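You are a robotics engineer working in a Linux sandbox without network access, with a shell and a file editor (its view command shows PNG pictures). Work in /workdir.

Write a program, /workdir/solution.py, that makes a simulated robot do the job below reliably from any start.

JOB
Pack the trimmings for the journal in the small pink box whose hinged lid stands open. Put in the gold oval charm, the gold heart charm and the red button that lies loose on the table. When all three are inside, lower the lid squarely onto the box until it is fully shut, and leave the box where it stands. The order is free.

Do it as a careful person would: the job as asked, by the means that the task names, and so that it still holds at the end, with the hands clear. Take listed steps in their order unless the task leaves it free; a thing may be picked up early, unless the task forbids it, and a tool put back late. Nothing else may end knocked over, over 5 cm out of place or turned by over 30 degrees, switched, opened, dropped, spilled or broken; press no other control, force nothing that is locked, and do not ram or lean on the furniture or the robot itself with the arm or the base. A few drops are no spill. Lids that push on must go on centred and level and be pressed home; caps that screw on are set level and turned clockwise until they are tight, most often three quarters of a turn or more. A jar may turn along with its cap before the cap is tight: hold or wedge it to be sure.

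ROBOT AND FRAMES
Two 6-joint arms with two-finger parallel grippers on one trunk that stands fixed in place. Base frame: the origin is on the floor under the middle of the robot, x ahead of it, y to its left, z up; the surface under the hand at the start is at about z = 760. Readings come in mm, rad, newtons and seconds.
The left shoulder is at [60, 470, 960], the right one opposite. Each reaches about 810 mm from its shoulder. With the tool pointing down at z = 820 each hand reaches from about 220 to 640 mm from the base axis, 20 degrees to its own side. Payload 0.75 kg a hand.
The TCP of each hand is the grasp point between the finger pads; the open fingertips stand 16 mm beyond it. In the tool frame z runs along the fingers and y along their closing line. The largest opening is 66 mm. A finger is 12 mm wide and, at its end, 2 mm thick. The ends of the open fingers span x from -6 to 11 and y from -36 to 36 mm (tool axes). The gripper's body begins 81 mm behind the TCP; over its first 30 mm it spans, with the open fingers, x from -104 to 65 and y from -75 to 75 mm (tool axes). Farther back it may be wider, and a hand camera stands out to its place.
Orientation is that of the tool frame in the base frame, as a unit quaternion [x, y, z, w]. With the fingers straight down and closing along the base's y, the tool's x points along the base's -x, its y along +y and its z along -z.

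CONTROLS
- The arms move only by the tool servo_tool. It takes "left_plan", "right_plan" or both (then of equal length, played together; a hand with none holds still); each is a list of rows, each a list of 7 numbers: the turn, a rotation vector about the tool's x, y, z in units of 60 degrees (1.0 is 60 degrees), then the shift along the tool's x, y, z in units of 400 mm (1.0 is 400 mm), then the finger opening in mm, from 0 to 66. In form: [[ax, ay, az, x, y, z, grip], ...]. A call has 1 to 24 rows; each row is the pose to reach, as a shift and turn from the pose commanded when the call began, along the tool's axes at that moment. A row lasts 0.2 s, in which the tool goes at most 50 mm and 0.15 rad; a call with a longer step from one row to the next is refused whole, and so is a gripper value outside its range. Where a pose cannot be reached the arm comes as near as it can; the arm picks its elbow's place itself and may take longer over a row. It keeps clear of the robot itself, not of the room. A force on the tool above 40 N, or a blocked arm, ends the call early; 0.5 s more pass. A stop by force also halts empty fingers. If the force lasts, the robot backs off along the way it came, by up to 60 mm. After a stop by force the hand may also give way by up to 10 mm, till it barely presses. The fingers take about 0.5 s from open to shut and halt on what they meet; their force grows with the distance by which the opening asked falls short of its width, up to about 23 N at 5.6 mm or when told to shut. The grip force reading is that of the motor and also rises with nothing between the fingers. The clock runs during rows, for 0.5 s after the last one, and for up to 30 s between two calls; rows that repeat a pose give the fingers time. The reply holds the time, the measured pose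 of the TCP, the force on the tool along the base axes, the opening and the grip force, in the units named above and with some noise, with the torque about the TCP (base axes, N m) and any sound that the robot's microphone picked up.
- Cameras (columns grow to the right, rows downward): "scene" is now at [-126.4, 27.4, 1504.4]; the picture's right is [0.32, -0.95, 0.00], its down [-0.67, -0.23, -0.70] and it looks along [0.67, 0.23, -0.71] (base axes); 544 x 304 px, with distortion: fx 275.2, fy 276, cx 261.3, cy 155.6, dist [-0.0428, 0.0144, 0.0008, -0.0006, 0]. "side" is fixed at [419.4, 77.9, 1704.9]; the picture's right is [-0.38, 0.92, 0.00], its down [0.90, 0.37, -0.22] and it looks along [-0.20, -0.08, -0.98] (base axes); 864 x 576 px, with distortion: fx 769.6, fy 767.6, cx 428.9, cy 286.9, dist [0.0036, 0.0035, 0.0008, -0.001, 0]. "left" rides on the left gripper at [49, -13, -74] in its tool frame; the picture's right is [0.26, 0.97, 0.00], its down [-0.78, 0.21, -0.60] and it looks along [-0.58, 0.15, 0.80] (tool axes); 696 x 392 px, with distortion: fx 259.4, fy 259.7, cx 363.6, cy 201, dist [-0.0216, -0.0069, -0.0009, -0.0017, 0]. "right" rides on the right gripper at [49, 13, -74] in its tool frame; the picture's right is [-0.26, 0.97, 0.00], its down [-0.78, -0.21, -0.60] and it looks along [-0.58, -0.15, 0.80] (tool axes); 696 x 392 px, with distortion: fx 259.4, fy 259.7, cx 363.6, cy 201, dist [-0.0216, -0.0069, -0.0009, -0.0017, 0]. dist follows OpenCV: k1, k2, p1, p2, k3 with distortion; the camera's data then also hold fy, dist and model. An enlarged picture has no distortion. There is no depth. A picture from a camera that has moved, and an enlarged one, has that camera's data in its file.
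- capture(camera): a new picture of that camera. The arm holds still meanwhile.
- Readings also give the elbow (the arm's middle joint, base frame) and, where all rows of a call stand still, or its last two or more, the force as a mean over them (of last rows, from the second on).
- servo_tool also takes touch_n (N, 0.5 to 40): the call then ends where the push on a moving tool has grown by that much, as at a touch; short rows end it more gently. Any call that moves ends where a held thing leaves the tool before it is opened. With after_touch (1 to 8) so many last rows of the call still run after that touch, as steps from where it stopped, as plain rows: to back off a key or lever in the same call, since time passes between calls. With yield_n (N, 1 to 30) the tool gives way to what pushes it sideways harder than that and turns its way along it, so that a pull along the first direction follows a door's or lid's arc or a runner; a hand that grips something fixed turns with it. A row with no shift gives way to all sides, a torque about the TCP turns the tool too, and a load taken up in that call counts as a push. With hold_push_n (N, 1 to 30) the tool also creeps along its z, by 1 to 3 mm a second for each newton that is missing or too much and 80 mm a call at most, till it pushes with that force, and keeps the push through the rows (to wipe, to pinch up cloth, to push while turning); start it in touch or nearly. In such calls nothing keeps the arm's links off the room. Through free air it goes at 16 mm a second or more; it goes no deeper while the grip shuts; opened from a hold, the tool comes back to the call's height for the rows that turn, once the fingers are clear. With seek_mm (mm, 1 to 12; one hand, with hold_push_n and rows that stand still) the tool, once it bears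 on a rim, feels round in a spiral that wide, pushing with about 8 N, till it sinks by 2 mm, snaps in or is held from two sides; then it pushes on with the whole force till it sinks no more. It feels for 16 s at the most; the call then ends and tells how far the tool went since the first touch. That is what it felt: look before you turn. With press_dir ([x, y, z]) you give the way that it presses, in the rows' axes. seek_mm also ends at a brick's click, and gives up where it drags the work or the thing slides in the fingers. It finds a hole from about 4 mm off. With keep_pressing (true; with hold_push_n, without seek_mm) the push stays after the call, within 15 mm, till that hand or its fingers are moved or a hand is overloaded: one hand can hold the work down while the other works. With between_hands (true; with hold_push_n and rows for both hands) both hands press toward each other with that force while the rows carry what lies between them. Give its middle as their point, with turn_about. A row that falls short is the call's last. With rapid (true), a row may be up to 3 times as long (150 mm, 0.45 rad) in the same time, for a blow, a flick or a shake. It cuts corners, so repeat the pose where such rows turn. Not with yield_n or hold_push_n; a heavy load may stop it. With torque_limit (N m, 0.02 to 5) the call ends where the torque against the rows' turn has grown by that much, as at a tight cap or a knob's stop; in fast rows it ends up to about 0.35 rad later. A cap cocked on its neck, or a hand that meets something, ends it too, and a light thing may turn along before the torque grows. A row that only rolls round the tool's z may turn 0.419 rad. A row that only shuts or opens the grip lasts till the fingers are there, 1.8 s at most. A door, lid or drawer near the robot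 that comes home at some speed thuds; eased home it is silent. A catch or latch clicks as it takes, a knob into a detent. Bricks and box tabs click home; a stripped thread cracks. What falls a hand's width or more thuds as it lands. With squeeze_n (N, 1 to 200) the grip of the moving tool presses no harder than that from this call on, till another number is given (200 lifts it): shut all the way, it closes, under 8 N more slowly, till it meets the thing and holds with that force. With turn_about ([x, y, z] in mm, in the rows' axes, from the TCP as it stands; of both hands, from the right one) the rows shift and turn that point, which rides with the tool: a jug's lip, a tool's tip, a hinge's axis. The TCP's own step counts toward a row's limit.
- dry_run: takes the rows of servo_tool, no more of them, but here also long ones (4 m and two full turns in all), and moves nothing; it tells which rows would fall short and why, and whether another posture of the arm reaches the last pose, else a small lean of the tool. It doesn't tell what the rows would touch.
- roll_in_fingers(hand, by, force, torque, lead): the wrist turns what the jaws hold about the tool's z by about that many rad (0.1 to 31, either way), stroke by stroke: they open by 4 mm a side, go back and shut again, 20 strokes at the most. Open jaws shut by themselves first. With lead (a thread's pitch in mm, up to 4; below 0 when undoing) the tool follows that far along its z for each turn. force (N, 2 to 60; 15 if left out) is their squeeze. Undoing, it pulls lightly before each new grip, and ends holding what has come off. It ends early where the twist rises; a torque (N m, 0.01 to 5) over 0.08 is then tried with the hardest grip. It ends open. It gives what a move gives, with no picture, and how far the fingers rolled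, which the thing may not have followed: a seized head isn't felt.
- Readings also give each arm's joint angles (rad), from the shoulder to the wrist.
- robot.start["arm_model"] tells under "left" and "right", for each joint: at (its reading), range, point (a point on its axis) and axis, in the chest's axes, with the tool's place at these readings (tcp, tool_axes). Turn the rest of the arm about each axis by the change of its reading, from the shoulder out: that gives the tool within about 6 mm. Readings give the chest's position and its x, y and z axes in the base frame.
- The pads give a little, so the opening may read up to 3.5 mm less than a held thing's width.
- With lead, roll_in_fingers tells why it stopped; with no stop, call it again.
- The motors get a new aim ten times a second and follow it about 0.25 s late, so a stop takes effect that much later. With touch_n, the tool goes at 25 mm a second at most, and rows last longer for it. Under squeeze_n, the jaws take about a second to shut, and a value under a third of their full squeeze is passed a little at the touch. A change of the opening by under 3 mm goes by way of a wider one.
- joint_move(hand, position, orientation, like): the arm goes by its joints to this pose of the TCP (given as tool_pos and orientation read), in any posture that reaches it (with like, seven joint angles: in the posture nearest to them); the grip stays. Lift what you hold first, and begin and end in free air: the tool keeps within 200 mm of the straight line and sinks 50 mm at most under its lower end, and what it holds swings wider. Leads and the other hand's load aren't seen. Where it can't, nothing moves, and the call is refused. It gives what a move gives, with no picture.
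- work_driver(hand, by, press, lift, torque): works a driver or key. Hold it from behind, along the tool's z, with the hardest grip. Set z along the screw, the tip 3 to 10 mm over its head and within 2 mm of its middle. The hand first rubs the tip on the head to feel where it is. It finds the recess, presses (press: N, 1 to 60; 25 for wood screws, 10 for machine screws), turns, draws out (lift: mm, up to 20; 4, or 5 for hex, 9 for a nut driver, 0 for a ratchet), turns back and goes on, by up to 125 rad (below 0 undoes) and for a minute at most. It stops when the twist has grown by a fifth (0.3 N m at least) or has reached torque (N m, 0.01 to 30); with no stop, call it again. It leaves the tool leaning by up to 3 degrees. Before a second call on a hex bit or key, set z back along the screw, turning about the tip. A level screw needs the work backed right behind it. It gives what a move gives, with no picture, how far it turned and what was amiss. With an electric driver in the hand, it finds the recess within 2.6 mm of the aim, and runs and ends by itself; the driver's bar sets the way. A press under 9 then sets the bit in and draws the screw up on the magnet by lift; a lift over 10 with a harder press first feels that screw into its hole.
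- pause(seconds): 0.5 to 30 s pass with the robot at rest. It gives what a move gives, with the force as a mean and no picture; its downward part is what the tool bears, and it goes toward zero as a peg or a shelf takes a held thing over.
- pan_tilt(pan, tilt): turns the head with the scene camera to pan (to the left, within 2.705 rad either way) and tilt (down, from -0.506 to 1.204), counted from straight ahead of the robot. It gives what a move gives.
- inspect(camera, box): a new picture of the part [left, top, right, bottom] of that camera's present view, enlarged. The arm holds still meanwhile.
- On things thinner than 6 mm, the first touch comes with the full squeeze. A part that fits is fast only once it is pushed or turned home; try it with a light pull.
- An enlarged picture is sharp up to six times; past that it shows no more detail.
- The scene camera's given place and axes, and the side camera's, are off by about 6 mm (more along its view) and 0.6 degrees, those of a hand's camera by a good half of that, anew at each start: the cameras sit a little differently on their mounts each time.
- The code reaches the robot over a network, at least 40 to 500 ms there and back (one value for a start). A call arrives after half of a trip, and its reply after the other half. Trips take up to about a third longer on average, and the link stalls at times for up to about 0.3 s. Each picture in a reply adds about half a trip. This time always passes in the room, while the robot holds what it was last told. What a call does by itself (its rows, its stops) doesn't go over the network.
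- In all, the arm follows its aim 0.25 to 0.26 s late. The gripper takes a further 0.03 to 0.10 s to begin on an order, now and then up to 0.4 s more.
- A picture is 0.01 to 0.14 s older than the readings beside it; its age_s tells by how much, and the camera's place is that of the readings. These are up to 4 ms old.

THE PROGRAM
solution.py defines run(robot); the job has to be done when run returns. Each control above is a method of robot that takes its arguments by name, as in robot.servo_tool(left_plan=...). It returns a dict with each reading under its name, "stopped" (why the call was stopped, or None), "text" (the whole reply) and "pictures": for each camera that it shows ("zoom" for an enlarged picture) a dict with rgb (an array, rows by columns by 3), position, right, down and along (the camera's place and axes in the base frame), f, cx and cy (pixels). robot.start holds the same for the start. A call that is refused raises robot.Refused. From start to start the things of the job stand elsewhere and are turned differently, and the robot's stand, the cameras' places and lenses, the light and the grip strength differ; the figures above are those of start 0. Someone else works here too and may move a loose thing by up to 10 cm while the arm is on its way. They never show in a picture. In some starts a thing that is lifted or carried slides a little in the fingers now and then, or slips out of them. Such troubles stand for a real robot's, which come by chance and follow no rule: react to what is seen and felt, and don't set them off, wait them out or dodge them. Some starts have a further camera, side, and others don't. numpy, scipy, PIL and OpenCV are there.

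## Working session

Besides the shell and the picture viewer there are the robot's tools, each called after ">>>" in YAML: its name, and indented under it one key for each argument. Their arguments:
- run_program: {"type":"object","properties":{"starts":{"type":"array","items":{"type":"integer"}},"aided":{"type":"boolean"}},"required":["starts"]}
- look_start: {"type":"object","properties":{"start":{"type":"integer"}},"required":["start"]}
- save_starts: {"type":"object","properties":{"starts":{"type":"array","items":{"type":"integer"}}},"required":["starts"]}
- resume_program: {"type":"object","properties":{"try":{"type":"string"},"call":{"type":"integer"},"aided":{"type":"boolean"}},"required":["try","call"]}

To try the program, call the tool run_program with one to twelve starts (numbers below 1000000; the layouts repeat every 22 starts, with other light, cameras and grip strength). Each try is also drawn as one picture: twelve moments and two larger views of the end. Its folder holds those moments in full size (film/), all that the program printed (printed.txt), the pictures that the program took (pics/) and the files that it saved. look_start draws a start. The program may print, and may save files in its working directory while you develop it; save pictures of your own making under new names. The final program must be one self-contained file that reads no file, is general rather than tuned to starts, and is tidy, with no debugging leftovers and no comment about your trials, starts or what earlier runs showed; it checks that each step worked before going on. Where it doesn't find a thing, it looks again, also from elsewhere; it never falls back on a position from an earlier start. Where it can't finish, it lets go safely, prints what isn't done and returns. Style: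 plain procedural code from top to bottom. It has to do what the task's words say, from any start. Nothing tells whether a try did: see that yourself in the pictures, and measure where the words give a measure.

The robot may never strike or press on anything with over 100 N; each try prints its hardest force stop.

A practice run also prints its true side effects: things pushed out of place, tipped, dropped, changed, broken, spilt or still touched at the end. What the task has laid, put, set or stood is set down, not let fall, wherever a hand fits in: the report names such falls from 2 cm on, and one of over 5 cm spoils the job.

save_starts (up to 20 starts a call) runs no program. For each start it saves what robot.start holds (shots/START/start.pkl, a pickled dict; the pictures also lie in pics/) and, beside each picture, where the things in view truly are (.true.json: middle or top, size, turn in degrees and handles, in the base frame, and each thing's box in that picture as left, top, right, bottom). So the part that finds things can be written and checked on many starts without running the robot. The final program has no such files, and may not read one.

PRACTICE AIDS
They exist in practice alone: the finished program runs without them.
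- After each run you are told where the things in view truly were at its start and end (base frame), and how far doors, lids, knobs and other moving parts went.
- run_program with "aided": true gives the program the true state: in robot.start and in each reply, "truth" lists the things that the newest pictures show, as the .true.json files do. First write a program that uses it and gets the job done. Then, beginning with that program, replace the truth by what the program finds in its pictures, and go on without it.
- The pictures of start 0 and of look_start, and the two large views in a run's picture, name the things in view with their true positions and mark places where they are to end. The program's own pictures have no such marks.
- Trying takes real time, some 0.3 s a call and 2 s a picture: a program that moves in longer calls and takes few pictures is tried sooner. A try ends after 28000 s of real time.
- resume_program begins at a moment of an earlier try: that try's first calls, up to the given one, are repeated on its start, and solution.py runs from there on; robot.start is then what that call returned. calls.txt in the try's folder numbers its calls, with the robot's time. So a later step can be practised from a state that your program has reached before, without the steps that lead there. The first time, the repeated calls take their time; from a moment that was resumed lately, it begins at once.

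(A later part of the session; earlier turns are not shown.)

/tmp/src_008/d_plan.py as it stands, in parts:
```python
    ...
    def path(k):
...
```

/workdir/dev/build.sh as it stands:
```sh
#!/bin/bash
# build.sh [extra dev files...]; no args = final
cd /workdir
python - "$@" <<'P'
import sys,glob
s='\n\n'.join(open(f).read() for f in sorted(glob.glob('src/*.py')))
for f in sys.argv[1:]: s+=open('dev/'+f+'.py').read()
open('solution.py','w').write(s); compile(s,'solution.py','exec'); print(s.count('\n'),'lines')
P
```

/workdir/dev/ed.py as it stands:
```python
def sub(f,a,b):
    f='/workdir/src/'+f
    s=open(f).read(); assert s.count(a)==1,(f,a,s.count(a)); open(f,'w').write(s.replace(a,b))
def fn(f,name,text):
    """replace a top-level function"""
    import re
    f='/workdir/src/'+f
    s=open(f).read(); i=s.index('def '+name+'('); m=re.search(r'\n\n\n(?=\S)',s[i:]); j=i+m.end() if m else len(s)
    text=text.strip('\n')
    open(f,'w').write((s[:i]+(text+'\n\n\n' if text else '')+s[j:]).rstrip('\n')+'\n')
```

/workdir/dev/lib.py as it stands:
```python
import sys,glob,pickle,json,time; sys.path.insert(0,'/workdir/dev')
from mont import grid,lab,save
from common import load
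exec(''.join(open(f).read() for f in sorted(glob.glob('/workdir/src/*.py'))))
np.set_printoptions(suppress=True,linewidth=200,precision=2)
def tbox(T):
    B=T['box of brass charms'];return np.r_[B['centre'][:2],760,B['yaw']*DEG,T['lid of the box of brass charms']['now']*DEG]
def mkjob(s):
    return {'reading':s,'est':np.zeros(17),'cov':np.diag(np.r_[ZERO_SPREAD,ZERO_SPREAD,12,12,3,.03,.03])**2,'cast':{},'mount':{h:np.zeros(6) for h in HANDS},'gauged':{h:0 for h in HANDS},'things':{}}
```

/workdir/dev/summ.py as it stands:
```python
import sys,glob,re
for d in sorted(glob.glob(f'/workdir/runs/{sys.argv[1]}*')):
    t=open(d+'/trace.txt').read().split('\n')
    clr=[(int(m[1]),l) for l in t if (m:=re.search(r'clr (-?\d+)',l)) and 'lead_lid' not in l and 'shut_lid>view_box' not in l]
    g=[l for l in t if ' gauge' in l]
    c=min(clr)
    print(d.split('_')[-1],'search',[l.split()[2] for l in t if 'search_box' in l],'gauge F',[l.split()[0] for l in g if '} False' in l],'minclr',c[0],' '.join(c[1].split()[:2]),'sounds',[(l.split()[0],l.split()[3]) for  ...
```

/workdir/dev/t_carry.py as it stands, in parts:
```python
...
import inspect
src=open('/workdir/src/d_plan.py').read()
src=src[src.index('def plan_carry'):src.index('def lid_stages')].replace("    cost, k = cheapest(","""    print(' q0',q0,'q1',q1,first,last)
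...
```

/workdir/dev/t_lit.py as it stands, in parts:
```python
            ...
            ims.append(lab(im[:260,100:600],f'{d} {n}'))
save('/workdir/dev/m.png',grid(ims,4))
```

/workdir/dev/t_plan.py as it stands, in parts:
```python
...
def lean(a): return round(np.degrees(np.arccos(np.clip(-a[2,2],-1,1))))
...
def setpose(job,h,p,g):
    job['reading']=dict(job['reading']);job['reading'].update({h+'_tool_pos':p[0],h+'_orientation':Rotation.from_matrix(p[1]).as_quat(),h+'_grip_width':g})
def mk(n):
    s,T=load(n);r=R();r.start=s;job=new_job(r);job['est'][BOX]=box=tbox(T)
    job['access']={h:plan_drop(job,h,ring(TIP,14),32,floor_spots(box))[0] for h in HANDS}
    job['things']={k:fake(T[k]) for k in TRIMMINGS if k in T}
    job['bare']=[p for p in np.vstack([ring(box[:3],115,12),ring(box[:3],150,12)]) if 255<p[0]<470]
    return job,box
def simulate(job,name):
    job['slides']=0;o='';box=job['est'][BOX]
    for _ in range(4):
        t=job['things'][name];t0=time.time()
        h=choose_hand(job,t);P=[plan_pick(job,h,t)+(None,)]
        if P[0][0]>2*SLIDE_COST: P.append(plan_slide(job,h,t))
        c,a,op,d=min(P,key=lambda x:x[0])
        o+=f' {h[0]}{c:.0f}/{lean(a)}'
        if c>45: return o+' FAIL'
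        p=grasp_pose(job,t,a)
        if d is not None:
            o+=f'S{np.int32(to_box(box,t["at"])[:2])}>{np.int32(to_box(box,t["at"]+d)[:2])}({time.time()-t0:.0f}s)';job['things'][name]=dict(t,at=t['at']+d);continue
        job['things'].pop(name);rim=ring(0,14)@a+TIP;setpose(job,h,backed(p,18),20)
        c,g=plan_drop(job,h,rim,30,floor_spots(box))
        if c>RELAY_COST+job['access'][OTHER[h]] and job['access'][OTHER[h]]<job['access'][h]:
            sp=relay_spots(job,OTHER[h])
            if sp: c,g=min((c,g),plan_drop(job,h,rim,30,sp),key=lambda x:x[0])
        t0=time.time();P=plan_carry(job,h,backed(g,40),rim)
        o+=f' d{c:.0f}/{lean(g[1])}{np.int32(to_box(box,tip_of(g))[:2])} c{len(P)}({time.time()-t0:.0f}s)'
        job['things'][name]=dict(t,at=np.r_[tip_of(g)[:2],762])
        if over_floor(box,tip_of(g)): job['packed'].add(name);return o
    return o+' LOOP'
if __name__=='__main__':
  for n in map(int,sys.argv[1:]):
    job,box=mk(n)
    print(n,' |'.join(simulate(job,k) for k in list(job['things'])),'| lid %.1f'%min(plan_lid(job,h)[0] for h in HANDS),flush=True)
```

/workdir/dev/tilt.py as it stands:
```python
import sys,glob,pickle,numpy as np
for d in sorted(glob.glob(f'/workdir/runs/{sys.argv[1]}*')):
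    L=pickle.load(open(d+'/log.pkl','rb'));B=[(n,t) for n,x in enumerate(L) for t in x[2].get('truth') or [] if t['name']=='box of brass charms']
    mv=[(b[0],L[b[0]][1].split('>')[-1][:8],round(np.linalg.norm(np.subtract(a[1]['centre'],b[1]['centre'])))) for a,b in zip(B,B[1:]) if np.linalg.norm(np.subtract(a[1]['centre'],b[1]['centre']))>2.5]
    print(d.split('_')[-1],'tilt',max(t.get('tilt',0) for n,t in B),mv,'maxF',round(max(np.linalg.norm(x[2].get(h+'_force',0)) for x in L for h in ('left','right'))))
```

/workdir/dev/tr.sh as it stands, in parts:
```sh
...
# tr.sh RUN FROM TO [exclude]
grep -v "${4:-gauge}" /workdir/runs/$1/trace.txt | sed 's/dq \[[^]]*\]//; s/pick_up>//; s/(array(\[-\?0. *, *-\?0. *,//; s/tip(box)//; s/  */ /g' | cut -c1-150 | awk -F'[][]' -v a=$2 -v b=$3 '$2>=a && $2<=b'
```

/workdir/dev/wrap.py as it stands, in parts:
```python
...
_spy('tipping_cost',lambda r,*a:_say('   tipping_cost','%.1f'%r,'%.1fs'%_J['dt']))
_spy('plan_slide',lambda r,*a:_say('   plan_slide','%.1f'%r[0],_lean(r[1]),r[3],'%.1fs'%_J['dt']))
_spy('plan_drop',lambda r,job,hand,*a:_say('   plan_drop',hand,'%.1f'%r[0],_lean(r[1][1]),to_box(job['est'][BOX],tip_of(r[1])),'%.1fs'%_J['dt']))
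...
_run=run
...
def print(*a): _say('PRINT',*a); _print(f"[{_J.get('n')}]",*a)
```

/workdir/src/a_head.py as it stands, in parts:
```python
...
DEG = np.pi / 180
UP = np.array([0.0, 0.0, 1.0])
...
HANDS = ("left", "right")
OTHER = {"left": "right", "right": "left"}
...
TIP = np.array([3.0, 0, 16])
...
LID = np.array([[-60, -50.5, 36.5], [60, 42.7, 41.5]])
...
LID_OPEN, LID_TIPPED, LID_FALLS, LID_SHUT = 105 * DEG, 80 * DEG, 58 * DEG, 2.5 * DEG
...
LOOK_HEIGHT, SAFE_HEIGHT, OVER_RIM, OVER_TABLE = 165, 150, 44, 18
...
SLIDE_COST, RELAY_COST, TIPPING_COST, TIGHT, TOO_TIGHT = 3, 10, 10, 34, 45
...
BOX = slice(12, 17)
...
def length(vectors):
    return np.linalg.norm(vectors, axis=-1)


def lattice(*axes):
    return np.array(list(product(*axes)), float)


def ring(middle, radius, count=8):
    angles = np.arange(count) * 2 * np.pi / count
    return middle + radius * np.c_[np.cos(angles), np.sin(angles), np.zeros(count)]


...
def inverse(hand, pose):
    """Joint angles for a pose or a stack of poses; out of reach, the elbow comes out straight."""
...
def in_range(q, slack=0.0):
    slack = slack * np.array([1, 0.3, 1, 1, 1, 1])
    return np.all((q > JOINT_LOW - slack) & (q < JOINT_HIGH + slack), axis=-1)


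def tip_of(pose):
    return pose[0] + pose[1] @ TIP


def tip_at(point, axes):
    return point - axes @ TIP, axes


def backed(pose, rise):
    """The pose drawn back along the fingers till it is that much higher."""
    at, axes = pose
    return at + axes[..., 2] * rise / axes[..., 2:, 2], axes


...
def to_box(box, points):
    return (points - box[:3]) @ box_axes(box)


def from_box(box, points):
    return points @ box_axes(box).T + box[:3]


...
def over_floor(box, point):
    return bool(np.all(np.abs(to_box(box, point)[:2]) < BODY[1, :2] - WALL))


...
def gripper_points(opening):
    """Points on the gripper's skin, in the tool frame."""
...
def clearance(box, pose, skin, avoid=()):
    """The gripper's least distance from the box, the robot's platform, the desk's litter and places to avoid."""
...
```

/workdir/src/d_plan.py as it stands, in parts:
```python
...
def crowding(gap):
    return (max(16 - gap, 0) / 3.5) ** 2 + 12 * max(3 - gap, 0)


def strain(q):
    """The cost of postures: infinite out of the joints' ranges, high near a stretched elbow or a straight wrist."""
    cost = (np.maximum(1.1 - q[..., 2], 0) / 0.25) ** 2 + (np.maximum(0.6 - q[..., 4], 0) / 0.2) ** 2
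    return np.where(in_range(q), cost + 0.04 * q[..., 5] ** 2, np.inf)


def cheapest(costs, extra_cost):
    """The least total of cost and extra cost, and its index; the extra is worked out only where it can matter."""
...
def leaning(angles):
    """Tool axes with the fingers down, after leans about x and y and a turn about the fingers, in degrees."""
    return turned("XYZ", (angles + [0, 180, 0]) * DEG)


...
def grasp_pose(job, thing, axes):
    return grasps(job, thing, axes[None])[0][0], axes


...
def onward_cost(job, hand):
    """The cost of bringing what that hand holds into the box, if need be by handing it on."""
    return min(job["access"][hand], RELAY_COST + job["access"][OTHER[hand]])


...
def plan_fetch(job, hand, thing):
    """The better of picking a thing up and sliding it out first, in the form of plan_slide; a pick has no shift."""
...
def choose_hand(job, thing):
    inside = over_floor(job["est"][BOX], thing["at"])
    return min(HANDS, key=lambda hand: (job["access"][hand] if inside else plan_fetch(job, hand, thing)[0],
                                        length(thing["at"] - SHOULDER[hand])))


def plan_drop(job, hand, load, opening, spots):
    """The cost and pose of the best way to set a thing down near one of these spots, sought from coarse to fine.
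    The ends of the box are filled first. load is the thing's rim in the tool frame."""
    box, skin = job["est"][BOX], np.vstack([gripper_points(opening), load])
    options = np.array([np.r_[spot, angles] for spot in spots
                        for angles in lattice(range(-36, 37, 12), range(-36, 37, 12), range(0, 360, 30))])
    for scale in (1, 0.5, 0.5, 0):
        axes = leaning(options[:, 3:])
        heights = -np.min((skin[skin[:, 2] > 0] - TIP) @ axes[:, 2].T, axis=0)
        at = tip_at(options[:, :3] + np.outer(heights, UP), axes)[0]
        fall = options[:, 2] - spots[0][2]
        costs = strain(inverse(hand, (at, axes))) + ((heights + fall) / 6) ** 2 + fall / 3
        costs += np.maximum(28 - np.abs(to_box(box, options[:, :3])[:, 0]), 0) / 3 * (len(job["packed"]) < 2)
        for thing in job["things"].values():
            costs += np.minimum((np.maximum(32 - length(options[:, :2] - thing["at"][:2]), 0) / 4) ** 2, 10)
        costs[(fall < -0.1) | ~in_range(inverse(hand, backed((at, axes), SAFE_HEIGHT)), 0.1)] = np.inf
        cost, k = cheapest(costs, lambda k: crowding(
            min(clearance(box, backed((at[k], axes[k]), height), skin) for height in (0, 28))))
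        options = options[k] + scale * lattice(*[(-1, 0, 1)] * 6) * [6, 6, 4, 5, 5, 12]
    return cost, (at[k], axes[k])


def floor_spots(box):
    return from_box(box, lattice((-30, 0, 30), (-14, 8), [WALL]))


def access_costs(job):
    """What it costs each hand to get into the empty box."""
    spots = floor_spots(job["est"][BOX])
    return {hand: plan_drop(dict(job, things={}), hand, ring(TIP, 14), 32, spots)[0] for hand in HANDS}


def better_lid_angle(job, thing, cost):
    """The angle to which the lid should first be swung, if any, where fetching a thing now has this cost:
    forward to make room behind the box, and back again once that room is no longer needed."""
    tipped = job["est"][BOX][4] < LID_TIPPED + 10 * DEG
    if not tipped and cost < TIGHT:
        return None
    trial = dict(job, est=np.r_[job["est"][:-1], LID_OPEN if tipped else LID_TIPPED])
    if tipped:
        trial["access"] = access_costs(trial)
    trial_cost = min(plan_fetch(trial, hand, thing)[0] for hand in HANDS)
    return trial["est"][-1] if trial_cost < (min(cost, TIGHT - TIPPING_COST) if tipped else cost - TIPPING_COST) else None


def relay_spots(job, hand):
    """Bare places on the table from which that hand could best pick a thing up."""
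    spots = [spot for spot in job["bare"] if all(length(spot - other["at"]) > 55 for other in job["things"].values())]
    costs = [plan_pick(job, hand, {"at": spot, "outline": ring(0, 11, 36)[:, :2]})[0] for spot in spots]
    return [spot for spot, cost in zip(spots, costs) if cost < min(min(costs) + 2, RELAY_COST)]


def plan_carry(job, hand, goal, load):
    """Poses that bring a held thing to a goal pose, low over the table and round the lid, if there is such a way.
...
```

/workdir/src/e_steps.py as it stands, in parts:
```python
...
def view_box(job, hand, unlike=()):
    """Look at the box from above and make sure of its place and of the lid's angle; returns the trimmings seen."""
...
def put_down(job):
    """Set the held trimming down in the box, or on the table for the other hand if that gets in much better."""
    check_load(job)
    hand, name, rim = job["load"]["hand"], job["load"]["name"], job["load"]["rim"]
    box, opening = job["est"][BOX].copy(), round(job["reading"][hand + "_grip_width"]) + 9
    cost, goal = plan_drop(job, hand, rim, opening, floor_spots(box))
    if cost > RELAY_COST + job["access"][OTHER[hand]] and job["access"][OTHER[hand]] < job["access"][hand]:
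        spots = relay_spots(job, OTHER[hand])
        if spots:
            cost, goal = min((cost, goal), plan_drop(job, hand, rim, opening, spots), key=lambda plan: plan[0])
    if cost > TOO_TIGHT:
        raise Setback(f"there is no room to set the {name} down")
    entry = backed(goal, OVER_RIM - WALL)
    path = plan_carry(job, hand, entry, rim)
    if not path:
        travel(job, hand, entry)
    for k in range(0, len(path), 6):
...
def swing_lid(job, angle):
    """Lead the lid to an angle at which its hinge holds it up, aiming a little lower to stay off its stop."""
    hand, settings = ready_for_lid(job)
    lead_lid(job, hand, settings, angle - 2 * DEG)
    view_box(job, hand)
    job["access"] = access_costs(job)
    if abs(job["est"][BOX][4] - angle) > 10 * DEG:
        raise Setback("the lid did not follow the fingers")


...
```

```bash
cd /workdir && cat > /tmp/p5.py <<'E'
import sys; sys.path.insert(0,'/workdir/dev')
from ed import *
H='a_head.py';P='d_plan.py';S='e_steps.py'
fn(P,'access_costs','''def with_lid(job, angle):
    return dict(job, est=np.r_[job["est"][:-1], angle])


def lid_is_tipped(job):
    return job["est"][BOX][4] < LID_TIPPED + 10 * DEG


def access_costs(job):
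    """What it costs each hand to get into the box while that is empty and wide open."""
    empty, spots = dict(with_lid(job, LID_OPEN), things={}), floor_spots(job["est"][BOX])
    return {hand: plan_drop(empty, hand, ring(TIP, 14), 32, spots)[0] for hand in HANDS}
''')
fn(P,'better_lid_angle','''def better_lid_angle(job, thing, cost):
    """The angle to which the lid should first be swung, if any, where fetching a thing now has this cost:
    forward to make room behind the box, and back again once that room is no longer needed."""
    def cost_at(angle):
        return min(plan_fetch(with_lid(job, angle), hand, thing)[0] for hand in HANDS)
    if lid_is_tipped(job):
        return LID_OPEN if cost_at(LID_OPEN) < 0.8 * TIGHT else None
    return LID_TIPPED if cost > TIGHT and cost > TIPPING_COST + cost_at(LID_TIPPED) else None
''')
fn(P,'plan_drop','''def best_drop(job, hand, skin, options, floor):
    """Of these fingertip places and leans, the best for letting go over a floor: its cost, the option and its pose.
    The ends of the box are filled first."""
    box, axes, fall = job["est"][BOX], leaning(options[:, 3:]), options[:, 2] - floor
    heights = -np.min((skin[skin[:, 2] > 0] - TIP) @ axes[:, 2].T, axis=0)
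    at = tip_at(options[:, :3] + np.outer(heights, UP), axes)[0]
    costs = strain(inverse(hand, (at, axes))) + ((heights + fall) / 6) ** 2 + fall / 3
    costs += np.maximum(28 - np.abs(to_box(box, options[:, :3])[:, 0]), 0) / 3 * (len(job["packed"]) < 2)
    for thing in job["things"].values():
        costs += np.minimum((np.maximum(32 - length(options[:, :2] - thing["at"][:2]), 0) / 4) ** 2, 10)
    costs[(fall < -0.1) | ~in_range(inverse(hand, backed((at, axes), SAFE_HEIGHT)), 0.1)] = np.inf
    cost, k = cheapest(costs, lambda k: crowding(
        min(clearance(box, backed((at[k], axes[k]), height), skin) for height in (0, 28))))
    return cost, options[k], (at[k], axes[k])


def plan_drop(job, hand, load, opening, spots):
    """The cost and pose of the best way to set a thing down near one of these spots, sought from coarse to fine,
    and anew from other leans where room is scarce. load is the thing's rim in the tool frame."""
    skin, plans = np.vstack([gripper_points(opening), load]), []
    coarse = lattice(range(-36, 37, 12), range(-36, 37, 12), range(0, 360, 30))
    for offset in ((0, 0, 0), (6, 6, 15), (6, 0, 8), (0, 6, 22)):
        options = np.array([np.r_[spot, angles] for spot in spots for angles in coarse + offset])
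        for scale in (1, 0.5, 0.5, 0):
            cost, option, pose = best_drop(job, hand, skin, options, spots[0][2])
            options = option + scale * lattice(*[(-1, 0, 1)] * 6) * [6, 6, 4, 5, 5, 12]
        plans.append((cost, pose))
        if cost < 20:
            break
    return min(plans, key=lambda plan: plan[0])
''')
sub(S,'''    """Set the held trimming down in the box, or on the table for the other hand if that gets in much better."""
''','''    """Set the held trimming down in the box; or on the table, if it goes in much better with the other hand or once
    the lid is wide open again."""
''')
sub(S,'''    if cost > RELAY_COST + job["access"][OTHER[hand]] and job["access"][OTHER[hand]] < job["access"][hand]:
        spots = relay_spots(job, OTHER[hand])
''','''    taker = min(HANDS, key=job["access"].get)
    if cost > RELAY_COST + job["access"][taker] and (taker != hand or lid_is_tipped(job)):
        spots = relay_spots(with_lid(job, LID_OPEN), taker)
''')
sub(S,'''    view_box(job, hand)
    job["access"] = access_costs(job)
    if abs(''','''    view_box(job, hand)
    if abs(''')
E
python /tmp/p5.py; dev/build.sh; awk 'length>120' solution.py
python - <<'E'
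import re
s=open('/workdir/dev/t_plan.py').read()
i=s.index('def simulate');j=s.index("if __name__")
s=s[:i]+'''def simulate(job,name):
    o=''
    for _ in range(7):
        box=job['est'][BOX]
        t=job['things'][name];t0=time.time()
        h=choose_hand(job,t)
        c,a,op,d=plan_fetch(job,h,t)
        o+=f' {h[0]}{c:.0f}/{lean(a)}'
        ang=better_lid_angle(job,t,c)
        if ang: o+=f' LID{ang/DEG:.0f}';job['est'][-1]=ang-(3*DEG if ang>1.6 else 0);continue
        if not c<TOO_TIGHT+onward_cost(job,h): return o+' FAIL'
        p=grasp_pose(job,t,a)
        if d is not None:
            o+=f'S{np.int32(to_box(box,t["at"])[:2])}>{np.int32(to_box(box,t["at"]+d)[:2])}({time.time()-t0:.0f}s)';job['things'][name]=dict(t,at=t['at']+d);continue
        job['things'].pop(name);rim=ring(0,14)@a+TIP;setpose(job,h,backed(p,18),20)
        c,g=plan_drop(job,h,rim,30,floor_spots(box))
        taker=min(HANDS,key=job['access'].get)
        if c>RELAY_COST+job['access'][taker] and (taker!=h or lid_is_tipped(job)):
            sp=relay_spots(with_lid(job,LID_OPEN),taker)
            if sp: c,g=min((c,g),plan_drop(job,h,rim,30,sp),key=lambda x:x[0])
        P=plan_carry(job,h,backed(g,40),rim)
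        o+=f' d{c:.0f}/{lean(g[1])}{np.int32(to_box(box,tip_of(g))[:2])} c{len(P)}'
        if c>TOO_TIGHT: return o+' FAILDROP'
        job['things'][name]=dict(t,at=np.r_[tip_of(g)[:2],762])
        if over_floor(box,tip_of(g)): job['packed'].add(name);return o
    return o+' LOOP'
'''+s[j:]
open('/workdir/dev/t_plan.py','w').write(s)
E
(timeout 560 python dev/t_plan.py 10 21 4 9 13 17 0 1 2 3 5 > /tmp/o1 2>&1 &) ; timeout 560 python dev/t_plan.py 6 7 8 11 12 14 15 16 18 19 20 >/tmp/o2 2>&1; sleep 10; cat /tmp/o1 /tmp/o2 | sed 's/  */ /g'
```

```text
1520 lines
10 l5/0 d4/32[-27 4] c15 | r17/22S[-53 109]>[-21 147](7s) l5/5 d15/35[-29 10] c31 | l12/21S[-100 206]>[-16 191](1s) l5/0 d7/24[ 1 13] c30 | lid 2.9
21 l15/29S[53 89]>[135 69](7s) l4/5 d3/33[-27 7] c40 | r14/0 d0/5[-50 155] c11 l4/0 d8/8[10 0] c39 | l10/10 d12/10[7 0] c39 | lid 1.4
4 l6/0 d9/2[-16 -9] c20 | r13/0 d12/37[28 -4] c21 | r13/0 d0/3[-118 11] c13 l7/5 d15/6[ 9 -18] c16 | lid 3.3
9 l14/0 d4/39[-130 13] c24 r4/0 d3/31[25 9] c11 | r4/0 d12/17[ 28 -18] c14 | r4/0 d4/20[-2 13] c11 | lid 1.5
13 l4/0 d4/21[-24 3] c30 | r13/0 d12/6[ 12 -11] c28 | r13/0 d1/18[106 -59] c26 l4/0 d4/14[ 4 13] c13 | lid 0.7
17 r5/0 d3/29[27 2] c27 | r4/0 d6/15[-14 4] c34 | r9/22S[ 68 109]>[ 64 159](3s) r4/0 d12/13[-7 5] c27 | lid 0.0
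0 l10/0 d10/31[-29 -7] c20 | r3/0 d3/27[25 2] c15 | r4/0 d3/17[-3 9] c32 | lid 1.1
6 l17/0 d0/5[-31 159] c22 r7/0 d6/35[27 4] c34 | r7/0 d17/34[27 1] c15 | r7/0 d11/24[-1 16] c17 | lid 4.2
7 l10/10 d3/30[26 9] c14 | r4/0 d3/29[-24 10] c20 | r4/0 d4/14[ 1 -4] c15 | lid 0.2
8 l4/0 d3/31[-27 9] c8 | r4/0 d0/0[143 -29] c10 l4/0 d4/34[27 6] c11 | r7/10 d9/26[-1 17] c8 | lid 0.8
11 l7/0 d7/34[-28 2] c23 | r4/5 d3/34[26 10] c22 | r4/0 d3/15[ 0 10] c16 | lid 0.0
12 l11/36S[-3 94]>[-23 176](7s) l4/0 d3/30[27 8] c29 | r4/0 d8/20[-13 5] c16 | r3/0 d12/19[-5 9] c15 | lid 2.6
14 l13/36S[10 91]>[ 32 173](8s) l5/0 d5/22[28 -7] c27 | r4/0 d4/27[-22 12] c14 | r5/0 d2/17[ 7 12] c27 | lid 1.5
15 l10/29S[-62 98]>[-131 49](4s) l4/0 d5/20[20 10] c14 | r4/0 d4/34[-27 8] c15 | r4/0 d9/20[-3 -5] c22 | lid 0.3
16 l11/20S[-80 102]>[-129 113](2s) l4/0 d4/26[24 9] c18 | r4/0 d3/31[-26 10] c21 | r4/0 d5/17[-2 -3] c12 | lid 0.4
18 l4/0 d3/27[23 5] c16 | r4/0 d3/26[-23 10] c26 | r4/0 d6/14[-1 -3] c13 | lid 0.9
19 l10/22S[-76 112]>[-126 119](4s) l4/0 d3/34[27 6] c19 | r3/0 d3/29[-24 10] c17 | r3/0 d3/14[ 0 -1] c8 | lid 1.8
20 l9/0 d8/5[13 -7] c18 | r4/0 d7/27[27 16] c15 | r4/0 d1/17[-12 10] c13 | lid 1.3
```

```bash
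cd /workdir && export OMP_NUM_THREADS=1 OPENBLAS_NUM_THREADS=1; (time timeout 560 python dev/t_plan.py 1 2 3 5) > /tmp/o1 2>&1 &
cd /workdir; cat > /tmp/t.py <<'E'
import sys; sys.path.insert(0,'/workdir/dev')
from t_plan import *
for p in [(-50,62),(-40,68),(0,62),(0,80),(30,70),(-20,95)]:
    job,box=mk(10)
    job['things']['oval charm']['at']=from_box(box,np.array([-27,4,6.])); job['packed'].add('oval charm')
    job['things']['heart charm']['at']=from_box(box,np.r_[p,2.5])
    t0=time.time()
    print(p,simulate(job,'heart charm'),'%.0fs'%(time.time()-t0),flush=True)
E
OMP_NUM_THREADS=1 OPENBLAS_NUM_THREADS=1 timeout 560 python /tmp/t.py; wait; cat /tmp/o1
```

```text
(-50, 62)  r29/37S[-49  62]>[-115  116](18s) r15/0 d0/10[ 30 153] c19 l5/5 d15/35[-29  10] c29 24s
(-40, 68)  r25/36S[-40  67]>[-105  122](12s) l12/25S[-105  122]>[-25 151](2s) l5/5 d15/35[-29  10] c31 15s
(0, 62)  r42/36 LID80 r13/36S[ 0 62]>[  8 111](17s) l6/5 LID105 r11/22S[  8 111]>[-29 143](8s) l5/5 d15/38[-29   7] c31 50s
(0, 80)  r26/36S[ 0 80]>[-65 134](15s) l11/22S[-65 134]>[-18 151](2s) l5/5 d15/35[-29  10] c31 18s
(30, 70)  l20/36S[29 69]>[109  99](16s) l8/10 d15/35[-29  10] c26 19s
(-20, 95)  r12/29S[-19  95]>[-37 141](12s) l6/5 d15/35[-29  10] c32 13s
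1  l11/25S[-25 110]>[-102  145](4s) l4/0 d4/23[23  7] c29 | r4/0 d3/30[-24  12] c21 | r4/0 d6/15[-2 -4] c14 | lid 0.0
2  l4/0 d3/28[24  8] c19 | r10/25S[86 75]>[136  72](3s) r5/5 d4/24[-24   7] c35 | l4/0 d5/9[ 0 -8] c6 | lid 0.6
3  l10/0 d10/10[-10   5] c22 | r4/5 d3/28[26  6] c20 | r4/0 d12/17[-5  3] c7 | lid 2.2
5  l4/0 d4/35[-27   8] c16 | r4/0 d3/32[27  7] c13 | r4/0 d4/14[ 1 -3] c19 | lid 2.4

real	0m37.960s
user	0m29.524s
sys	0m0.112s
2  l4/0 d3/28[24  8] c19 | r10/25S[86 75]>[136  72](2s) r5/5 d4/24[-24   7] c35 | l4/0 d5/9[ 0 -8] c6 | lid 0.6
3  l10/0 d10/10[-10   5] c22 | r4/5 d3/28[26  6] c20 | r4/0 d12/17[-5  3] c7 | lid 2.2
5  l4/0 d4/35[-27   8] c16 | r4/0 d3/32[27  7] c13 | r4/0 d4/14[ 1 -3] c19 | lid 2.4
```

```bash
cd /workdir && cat dev/res.py dev/x.py; sed -n 138,144p runs/020_start230/calls.txt | cut -c1-120
```

```text
def _restore(robot,run_name,n):
    L=_pk.load(open(f'/workdir/runs/{run_name}/log.pkl','rb'))
    rob=_Rob(robot); rob.start=L[0][2]
    _J['T']={t['name']:t for t in robot.start.get('truth') or []}
    _LOG.append(('start','',L[0][2],{}))
    job=new_job(rob); st=L[n+1][3]
    job.update({k:st[k] for k in ('est','cov','mount','aim','cast','things')})
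    job['reading']=[x[2] for x in L[:n+1] if 'left_tool_pos' in x[2]][-1]
    if 'more' in st:
        job.update(st['more']); job['way']=L[n][3]['more']['way']
    else:
        for h in HANDS:
            q=joints(job,h); d=inverse(h,job['aim'][h])+job['est'][ZEROS[h]]-q-friction_lead(q,np.zeros(6))
            job['way'][h]=np.sign(d); job['grip'][h]=round(job['reading'][h+'_grip_width'])
        job['access']={h:plan_drop(dict(job,things={}),h,ring(TIP,14),32,floor_spots(job['est'][BOX]))[0] for h in HANDS}
    return job
def _truth(tag):
    _print(tag,[(n[:4],t['centre'],t.get('yaw'),t.get('tilt'),t.get('now')) for n,t in _J['T'].items() if n in TRIMMINGS or 'box of' in n])
def run(robot):
    try: _test(_restore(robot,*_FROM))
    except Setback as e: print('SETBACK',e)
    finally:
        _pk.dump(_LOG,open('log.pkl','wb')); open('trace.txt','w').write('\n'.join(_TXT)+'\n')
_FROM=('013_start24',68)
def _test(job):
    globals()['new_job']=lambda r:job
    try: sight(job,'right','heart charm')
    except Setback as e: print(e)
    _run(job['robot'])
138 253.3 s servo_tool
139 255.5 s servo_tool
140 256.9 s servo_tool
141 259.8 s servo_tool
142 264.5 s servo_tool
143 264.7 s capture
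144 267.0 s servo_tool
```

```bash
cd /workdir && cat > dev/x.py <<'E'
_FROM=('020_start230',84)
def _test(job):
    globals()['new_job']=lambda r:job
    job['access']=access_costs(job)
    _run(job['robot'])
E
sed -i "s/^_spy('tipping_cost'.*/_spy('better_lid_angle',lambda r,*a:_say('   lid_angle',r,'cost %.1f'%a[2],'%.1fs'%_J['dt']))/; s/^_spy('plan_slide',lambda r,\*a:_say('   plan_slide','%.1f'%r\[0\],_lean(r\[1\]),r\[3\],/_spy('plan_slide',lambda r,*a:_say('   plan_slide','%.1f'%r[0],_lean(r[1]),r[3],a[1],/" dev/wrap.py; dev/build.sh wrap res x
```

```text
1601 lines
```

>>> resume_program:
  try: "020_start230"
  call: 84
  aided: true

```text
start 230: the program ran to its end; ended at 791 s after 397 calls; force stops 0; side effects: none; picture: runs/021_start230/film.png
truly, at the start (base frame, mm): oval charm middle [431.0, 214.0, 761.0], turned -136.0 degrees; box of brass charms middle [454.0, 22.0, 778.0], turned 100.0 degrees; heart charm middle [356.0, -50.0, 761.0], turned -153.0 degrees; button middle [268.0, -113.0, 762.0], turned -118.0 degrees; lid of the box of brass charms middle [395.0, 11.0, 842.0], turned to 105.0 degrees (shut 0.0, open 105.0); square acrylic block middle [552.0, -172.0, 770.0], turned -77.0 degrees; long lettering stamp middle [552.0, -172.0, 764.0], turned 103.0 degrees; ink pad lid middle [614.0, -278.0, 766.0], turned -4.0 degrees; black ink pad middle [659.0, -159.0, 771.0], turned -74.0 degrees; pink ledger card middle [616.0, 33.0, 763.0], turned -82.0 degrees; small monogram stamp middle [728.0, -199.0, 764.0], turned -106.0 degrees; grey pear stamp middle [740.0, -245.0, 765.0], turned -90.0 degrees; scrap paper sheet middle [656.0, 72.0, 763.0], its own corners [[522.0, 219.0, 763.0], [565.0, -104.0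, 763.0], [789.0, -74.0, 763.0], [746.0, 249.0, 763.0]], 100% lying open
truly, at the end (base frame, mm): oval charm middle [450.0, -5.0, 765.0], turned -65.0 degrees; box of brass charms middle [450.0, 25.0, 778.0], turned 102.0 degrees; heart charm middle [456.0, -2.0, 768.0], turned 27.0 degrees; button middle [434.0, 23.0, 766.0], turned -94.0 degrees; lid of the box of brass charms middle [454.0, 26.0, 799.0], turned to -0.0 degrees (shut 0.0, open 105.0); white tag middle [540.0, -610.0, 760.0], turned -96.0 degrees; heat tool switch middle [660.0, -621.0, 820.0], slid to 0.0 (shut 0.0, open 12.0); heat tool cord middle [462.0, -796.0, 765.0]; kraft backing card middle [535.0, -750.0, 760.0], turned -86.0 degrees; heat tool middle [660.0, -608.0, 788.0], turned -90.0 degrees; ink pad lid middle [614.0, -278.0, 766.0], turned -4.0 degrees
truly, parts that move: lid of the box of brass charms turns from 0 (shut) to 105 (open) degrees: 105 at the start, -0 to 105 on the way, -0 at the end; heat tool switch slides from 0 (shut) to 12 (open) mm: 0 at the start, 0 to 0 on the way, 0 at the end
[397] The trimmings are in the box and its lid is shut.
```

```bash
cd /workdir && grep -n "lid_angle\|plan_slide\|swing_lid\|plan_drop\|TEXT" runs/021_start230/trace.txt | sed 's/dq \[[^]]*\]//; s/pick_up>//; s/tip(box)//; s/  */ /g' | cut -c1-140; python dev/tilt.py 021; python dev/slides.py 21; python dev/summ.py 021; python dev/summ.py 020 | cut -c1-170
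```

```text
1:[0] plan_drop left 4.2 32 [-27.5 4.6 12.7] 0.9s
2:[0] plan_drop right 15.0 38 [29. -1.7 14.2] 1.5s
36:[48] plan_slide 25.6 36 [-25. -43.3 0. ] left 2.0s
38:[48] plan_slide 17.9 29 [-73.6 42.5 0. ] right 1.9s
43:[50] plan_slide 15.1 29 [-73.6 42.5 0. ] right 2.1s
45:[50] plan_slide 51.9 36 [-50. 0. 0.] left 3.3s
47:[50] plan_slide 26.1 37 [-42.5 -73.6 0. ] right 4.3s
48:[50] lid_angle 1.8325957145940461 cost 15.1 8.0s
51:[51] swing_lid>ready_for_lid>bring_in>park r 14 [-480. 214.2 263.7] err [ 1.5 0.3 -1.4] F [12.8, 0.9, 2.6] g 65.9 clr 219 lid 80.0
52:[53] swing_lid>lead_lid>travel l 19 [ 29.7 21.6 166.1] err [0. 0.1 0.1] F [-12.1, 10.5, 0.7] g 31.9 clr 37 lid 80.0
55:[55] swing_lid>lead_lid>glide l 5 [ 12.4 29.3 141. ] err [-0.3 -1.9 0.9] F [-12.5, 12.6, 0.9] g 31.9 clr 15 lid 80.0
58:[57] swing_lid>lead_lid>glide l 4 [ -0.9 35.5 117.1] err [-1.1 -1.1 1. ] F [-12.3, 13.0, 2.3] g 31.9 clr 11 lid 80.0
61:[59] swing_lid>lead_lid l 4 [ 1. 45.4 114. ] err [ 0.2 0.5 -3. ] F [15.1, -14.5, -3.9] g 19.7 clr -1 lid 82.7
62:[60] swing_lid>lead_lid l 4 [ -0.1 56.6 117.4] err [ 0.1 -0.5 1.1] F [11.5, -11.9, -4.7] g 15.8 clr 0 lid 92.8
63:[61] swing_lid>lead_lid l 4 [ 1.1 66.4 113.4] err [ 0.9 0.8 -0.7] F [14.1, -14.3, -4.6] g 15.8 clr 7 lid 104.6
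64:[62] swing_lid>view_box>go_to_see>travel>rise>glide l 4 [ 31.8 65. 166.6] err [0.3 0.8 1.6] F [11.7, -12.9, -3.0] g 15.8 clr 40 lid 105.0
65:[64] swing_lid>view_box>go_to_see>travel l 27 [ 48.2 -13.4 165.7] err [-0.4 -0.4 0.7] F [-16.4, 15.0, -4.3] g 65.5 clr 35 lid 105.0
66:[65] swing_lid>view_box>go_to_see>travel>glide l 1 [ 47.1 -13.1 156.4] err [-0.5 0.1 -2.6] F [-7.3, 4.8, 1.2] g 65.5 clr 27 lid 105.0
70:[66] plan_slide 44.0 36 [-50. 0. 0.] left 3.2s
72:[66] plan_slide 24.0 36 [ -0. -85. 0.] right 4.3s
79:[70] plan_slide 26.8 37 [-42.5 -73.6 0. ] right 4.6s
80:[70] lid_angle None cost 26.8 0.0s
108:[94] plan_slide 28.9 29 [-42.5 73.6 0. ] left 0.3s
115:[97] lid_angle None cost 15.3 0.0s
147:[124] plan_drop right 16.3 40 [ 33.5 -11.6 15.3] 2.8s
148:[124] plan_drop right 6.2 38 [154.4 59.1 7.7] 0.5s
167:[137] plan_slide 37.3 40 [-43.3 25. 0. ] right 0.3s
174:[142] lid_angle None cost 4.3 0.0s
196:[159] plan_drop left 14.6 32 [-28.1 1.6 12.6] 0.9s
213:[171] plan_slide 14.4 22 [ 0. 50. 0.] left 0.2s
219:[174] plan_slide 13.2 21 [ 0. 85. 0.] left 0.7s
220:[174] lid_angle None cost 13.2 0.0s
253:[200] lid_angle None cost 5.2 0.0s
273:[215] plan_drop left 6.1 24 [ 1.1 13.9 10.7] 1.2s
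start230 tilt 0 [] maxF 31
021_start230 [76] 26.8 37 [-42. -74.] hear[-47. -74.] h 6. 6.4 6.8 6.3 6.2 6.3 Fz -5.9 -4.1 -2.1 -2.2 -0.1
021_start230 [180] 13.2 21 [ 0. 85.] butt[ 3. 84.] h 8. 7.9 7.5 7.6 7.3 7.2 Fz -3.6 -2.3 -1.6 -0.9 -1.9
start230 search [] gauge F [] minclr 7 [127] put_down sounds [] lid ['0.1'] scan 45 highcarry 0
start220 search ['0.96'] gauge F [] minclr 8 [42] put_down>glide sounds [('[145]', 'thud')] lid ['-0.6'] scan 0 highcarry 0
start221 search ['0.92', '0.99'] gauge F ['[60]', '[60]'] minclr 7 [43] pick_up>slide_out>home_in>glide sounds [('[201]', 'in')] lid ['-0.1'] scan 0 highcarry 0
start222 search ['0.97', '0.97'] gauge F ['[17]', '[17]', '[21]', '[37]', '[37]'] minclr 8 [158] put_down sounds [('[196]', 'thud')] lid ['-0.9'] scan 1 highcarry 0
start223 search ['0.95'] gauge F [] minclr 8 [112] put_down sounds [] lid ['-0.3'] scan 0 highcarry 0
start224 search ['0.92'] gauge F [] minclr 9 [146] put_down>glide sounds [('[262]', 'thud')] lid ['-0.6'] scan 1 highcarry 0
start225 search ['0.98'] gauge F [] minclr 11 [117] put_down>glide sounds [('[145]', 'thud')] lid ['-0.5'] scan 0 highcarry 0
start226 search ['0.96'] gauge F [] minclr 11 [114] put_down>glide sounds [] lid ['-0.3'] scan 0 highcarry 0
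start227 search ['0.98'] gauge F [] minclr 6 [62] put_down sounds [('[163]', 'thud')] lid ['-0.6'] scan 0 highcarry 0
start228 search ['0.76'] gauge F [] minclr 12 [35] put_down sounds [] lid ['-0.4'] scan 0 highcarry 0
start229 search ['0.98'] gauge F [] minclr 9 [45] pick_up>slide_out sounds [] lid ['-0.'] scan 20 highcarry 0
start230 search ['0.96'] gauge F [] minclr 9 [127] pick_up>pinch_up>home_in>glide sounds [('[139]', 'in')] lid ['79.4'] scan 0 highcarry 0
start231 search ['0.88', '0.85'] gauge F ['[41]'] minclr 11 [87] put_down sounds [] lid ['0.'] scan 0 highcarry 0
```

```bash
cd /workdir && grep "gauge\|search_box" runs/020_start222/trace.txt | awk -F'[][]' '$2<=45' | sed 's/  */ /g'| cut -c1-140; echo; grep "gauge\|search_box" runs/020_start231/trace.txt | awk -F'[][]' '$2<=62' | sed 's/  */ /g'| cut -c1-140; python dev/lp.py 020_start222 3 0.7 6-21;  cp dev/m.png dev/m1.png && python dev/lp.py 020_start231 3 0.7 18-41 && python -c "
import cv2,numpy as np
a,b=cv2.imread('dev/m1.png'),cv2.imread('dev/m.png')
w=max(a.shape[1],b.shape[1]); P=lambda x: np.pad(x,((0,0),(0,w-x.shape[1]),(0,0)))
cv2.imwrite('dev/m.png',np.vstack([P(a),P(b)]))"
```

```text
[5] search_box 0.97 [375.3 -42.1 756.9 273.6 103.6] 0.5s
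[17] gauge {'loose': True} True share 0.9 [394. -32.4 760.2 270.6 101.1] [ 0.5 -0.1 -0.2 -5.7 -1.8 -2.4]
[17] gauge {'loose': False} False share 0.95 [394. -32.4 760.2 270.6 101.1] [ 0.5 -0.1 -0.2 -5.7 -1.8 -2.4]
[17] gauge {'loose': False} True share 0.94 [388.2 -29. 760.7 271.9 102.6] [ 0.5 -0.3 -0.1 -4.5 -1. -1.9]
[17] gauge {'loose': False} False share 0.97 [388.2 -29. 760.7 271.9 102.6] [ 0.5 -0.3 -0.1 -4.5 -1. -1.9]
[19] gauge {} None share None [388.2 -29. 760.7 271.9 102.6] [ 0.5 -0.3 -0.1 -4.5 -1. -1.9]
[21] gauge {} False share 0.14 [388.2 -29. 760.7 271.9 102.6] [ 0.5 -0.3 -0.1 -4.5 -1. -1.9]
[21] gauge {'loose': True} None share None [388.2 -29. 760.7 271.9 102.6] [ 0.5 -0.3 -0.1 -4.5 -1. -1.9]
[26] search_box 0.97 [374.7 -42.1 757.1 273.6 103.4] 1.2s
[37] gauge {'loose': True} True share 0.93 [390.1 -31.8 761.2 271.2 101.6] [ 0.5 -0.3 -0. -5. -1.3 -2.1]
[37] gauge {'loose': False} False share 0.96 [390.1 -31.8 761.2 271.2 101.6] [ 0.5 -0.3 -0. -5. -1.3 -2.1]
[37] gauge {'loose': False} True share 0.9 [389.5 -29.2 761.7 272.1 102.3] [ 0.5 -0.4 0.1 -4.7 -1.2 -1.8]
[37] gauge {'loose': False} False share 1.0 [389.5 -29.2 761.7 272.1 102.3] [ 0.5 -0.4 0.1 -4.7 -1.2 -1.8]
[39] gauge {} None share None [389.5 -29.2 761.7 272.1 102.3] [ 0.5 -0.4 0.1 -4.7 -1.2 -1.8]
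[42] gauge {} None share None [389.5 -29.2 761.7 272.1 102.3] [ 0.5 -0.4 0.1 -4.7 -1.2 -1.8]
[45] gauge {} None share None [389.5 -29.2 761.7 272.1 102.3] [ 0.5 -0.4 0.1 -4.7 -1.2 -1.8]

[5] search_box 0.88 [345.1 -76.3 753.1 77.2 106.5] 1.0s
[16] gauge {'loose': True} True share 0.97 [355.3 -78.5 760.6 78.7 107.8] [ 0.3 0.3 0.2 -1.3 -1.3 -1.4]
[16] gauge {'loose': False} True share 0.8 [349.3 -80.2 761.7 73.7 107.8] [-0. 0.4 -0.7 -0.8 0.1 -6.2]
[16] gauge {'loose': False} True share 0.86 [346.5 -77.2 761. 74.1 105. ] [-0.1 0.4 -1.3 -0.1 1.6 -6.1]
[16] gauge {'loose': False} True share 0.91 [347. -83.2 762.4 74.1 106.5] [-0. 1. -2. 0.3 1.3 -6.1]
[18] gauge {} None share None [347. -83.2 762.4 74.1 106.5] [-0. 1. -2. 0.3 1.3 -6.1]
[21] gauge {} None share None [347. -83.2 762.4 74.1 106.5] [-0. 1. -2. 0.3 1.3 -6.1]
[23] gauge {} None share None [347. -83.2 762.4 74.1 106.5] [-0. 1. -2. 0.3 1.3 -6.1]
[41] gauge {} False share 0.53 [347. -83.2 762.4 74.1 106.5] [-0. 1. -2. 0.3 1.3 -6.1]
[41] gauge {'loose': True} True share 0.94 [334.1 -63.7 761.9 70.7 106.3] [-0. 0.9 -1.9 0.5 1.4 -6.1]
[45] search_box 0.85 [345.1 -76.4 753.3 77.2 106.3] 0.5s
```

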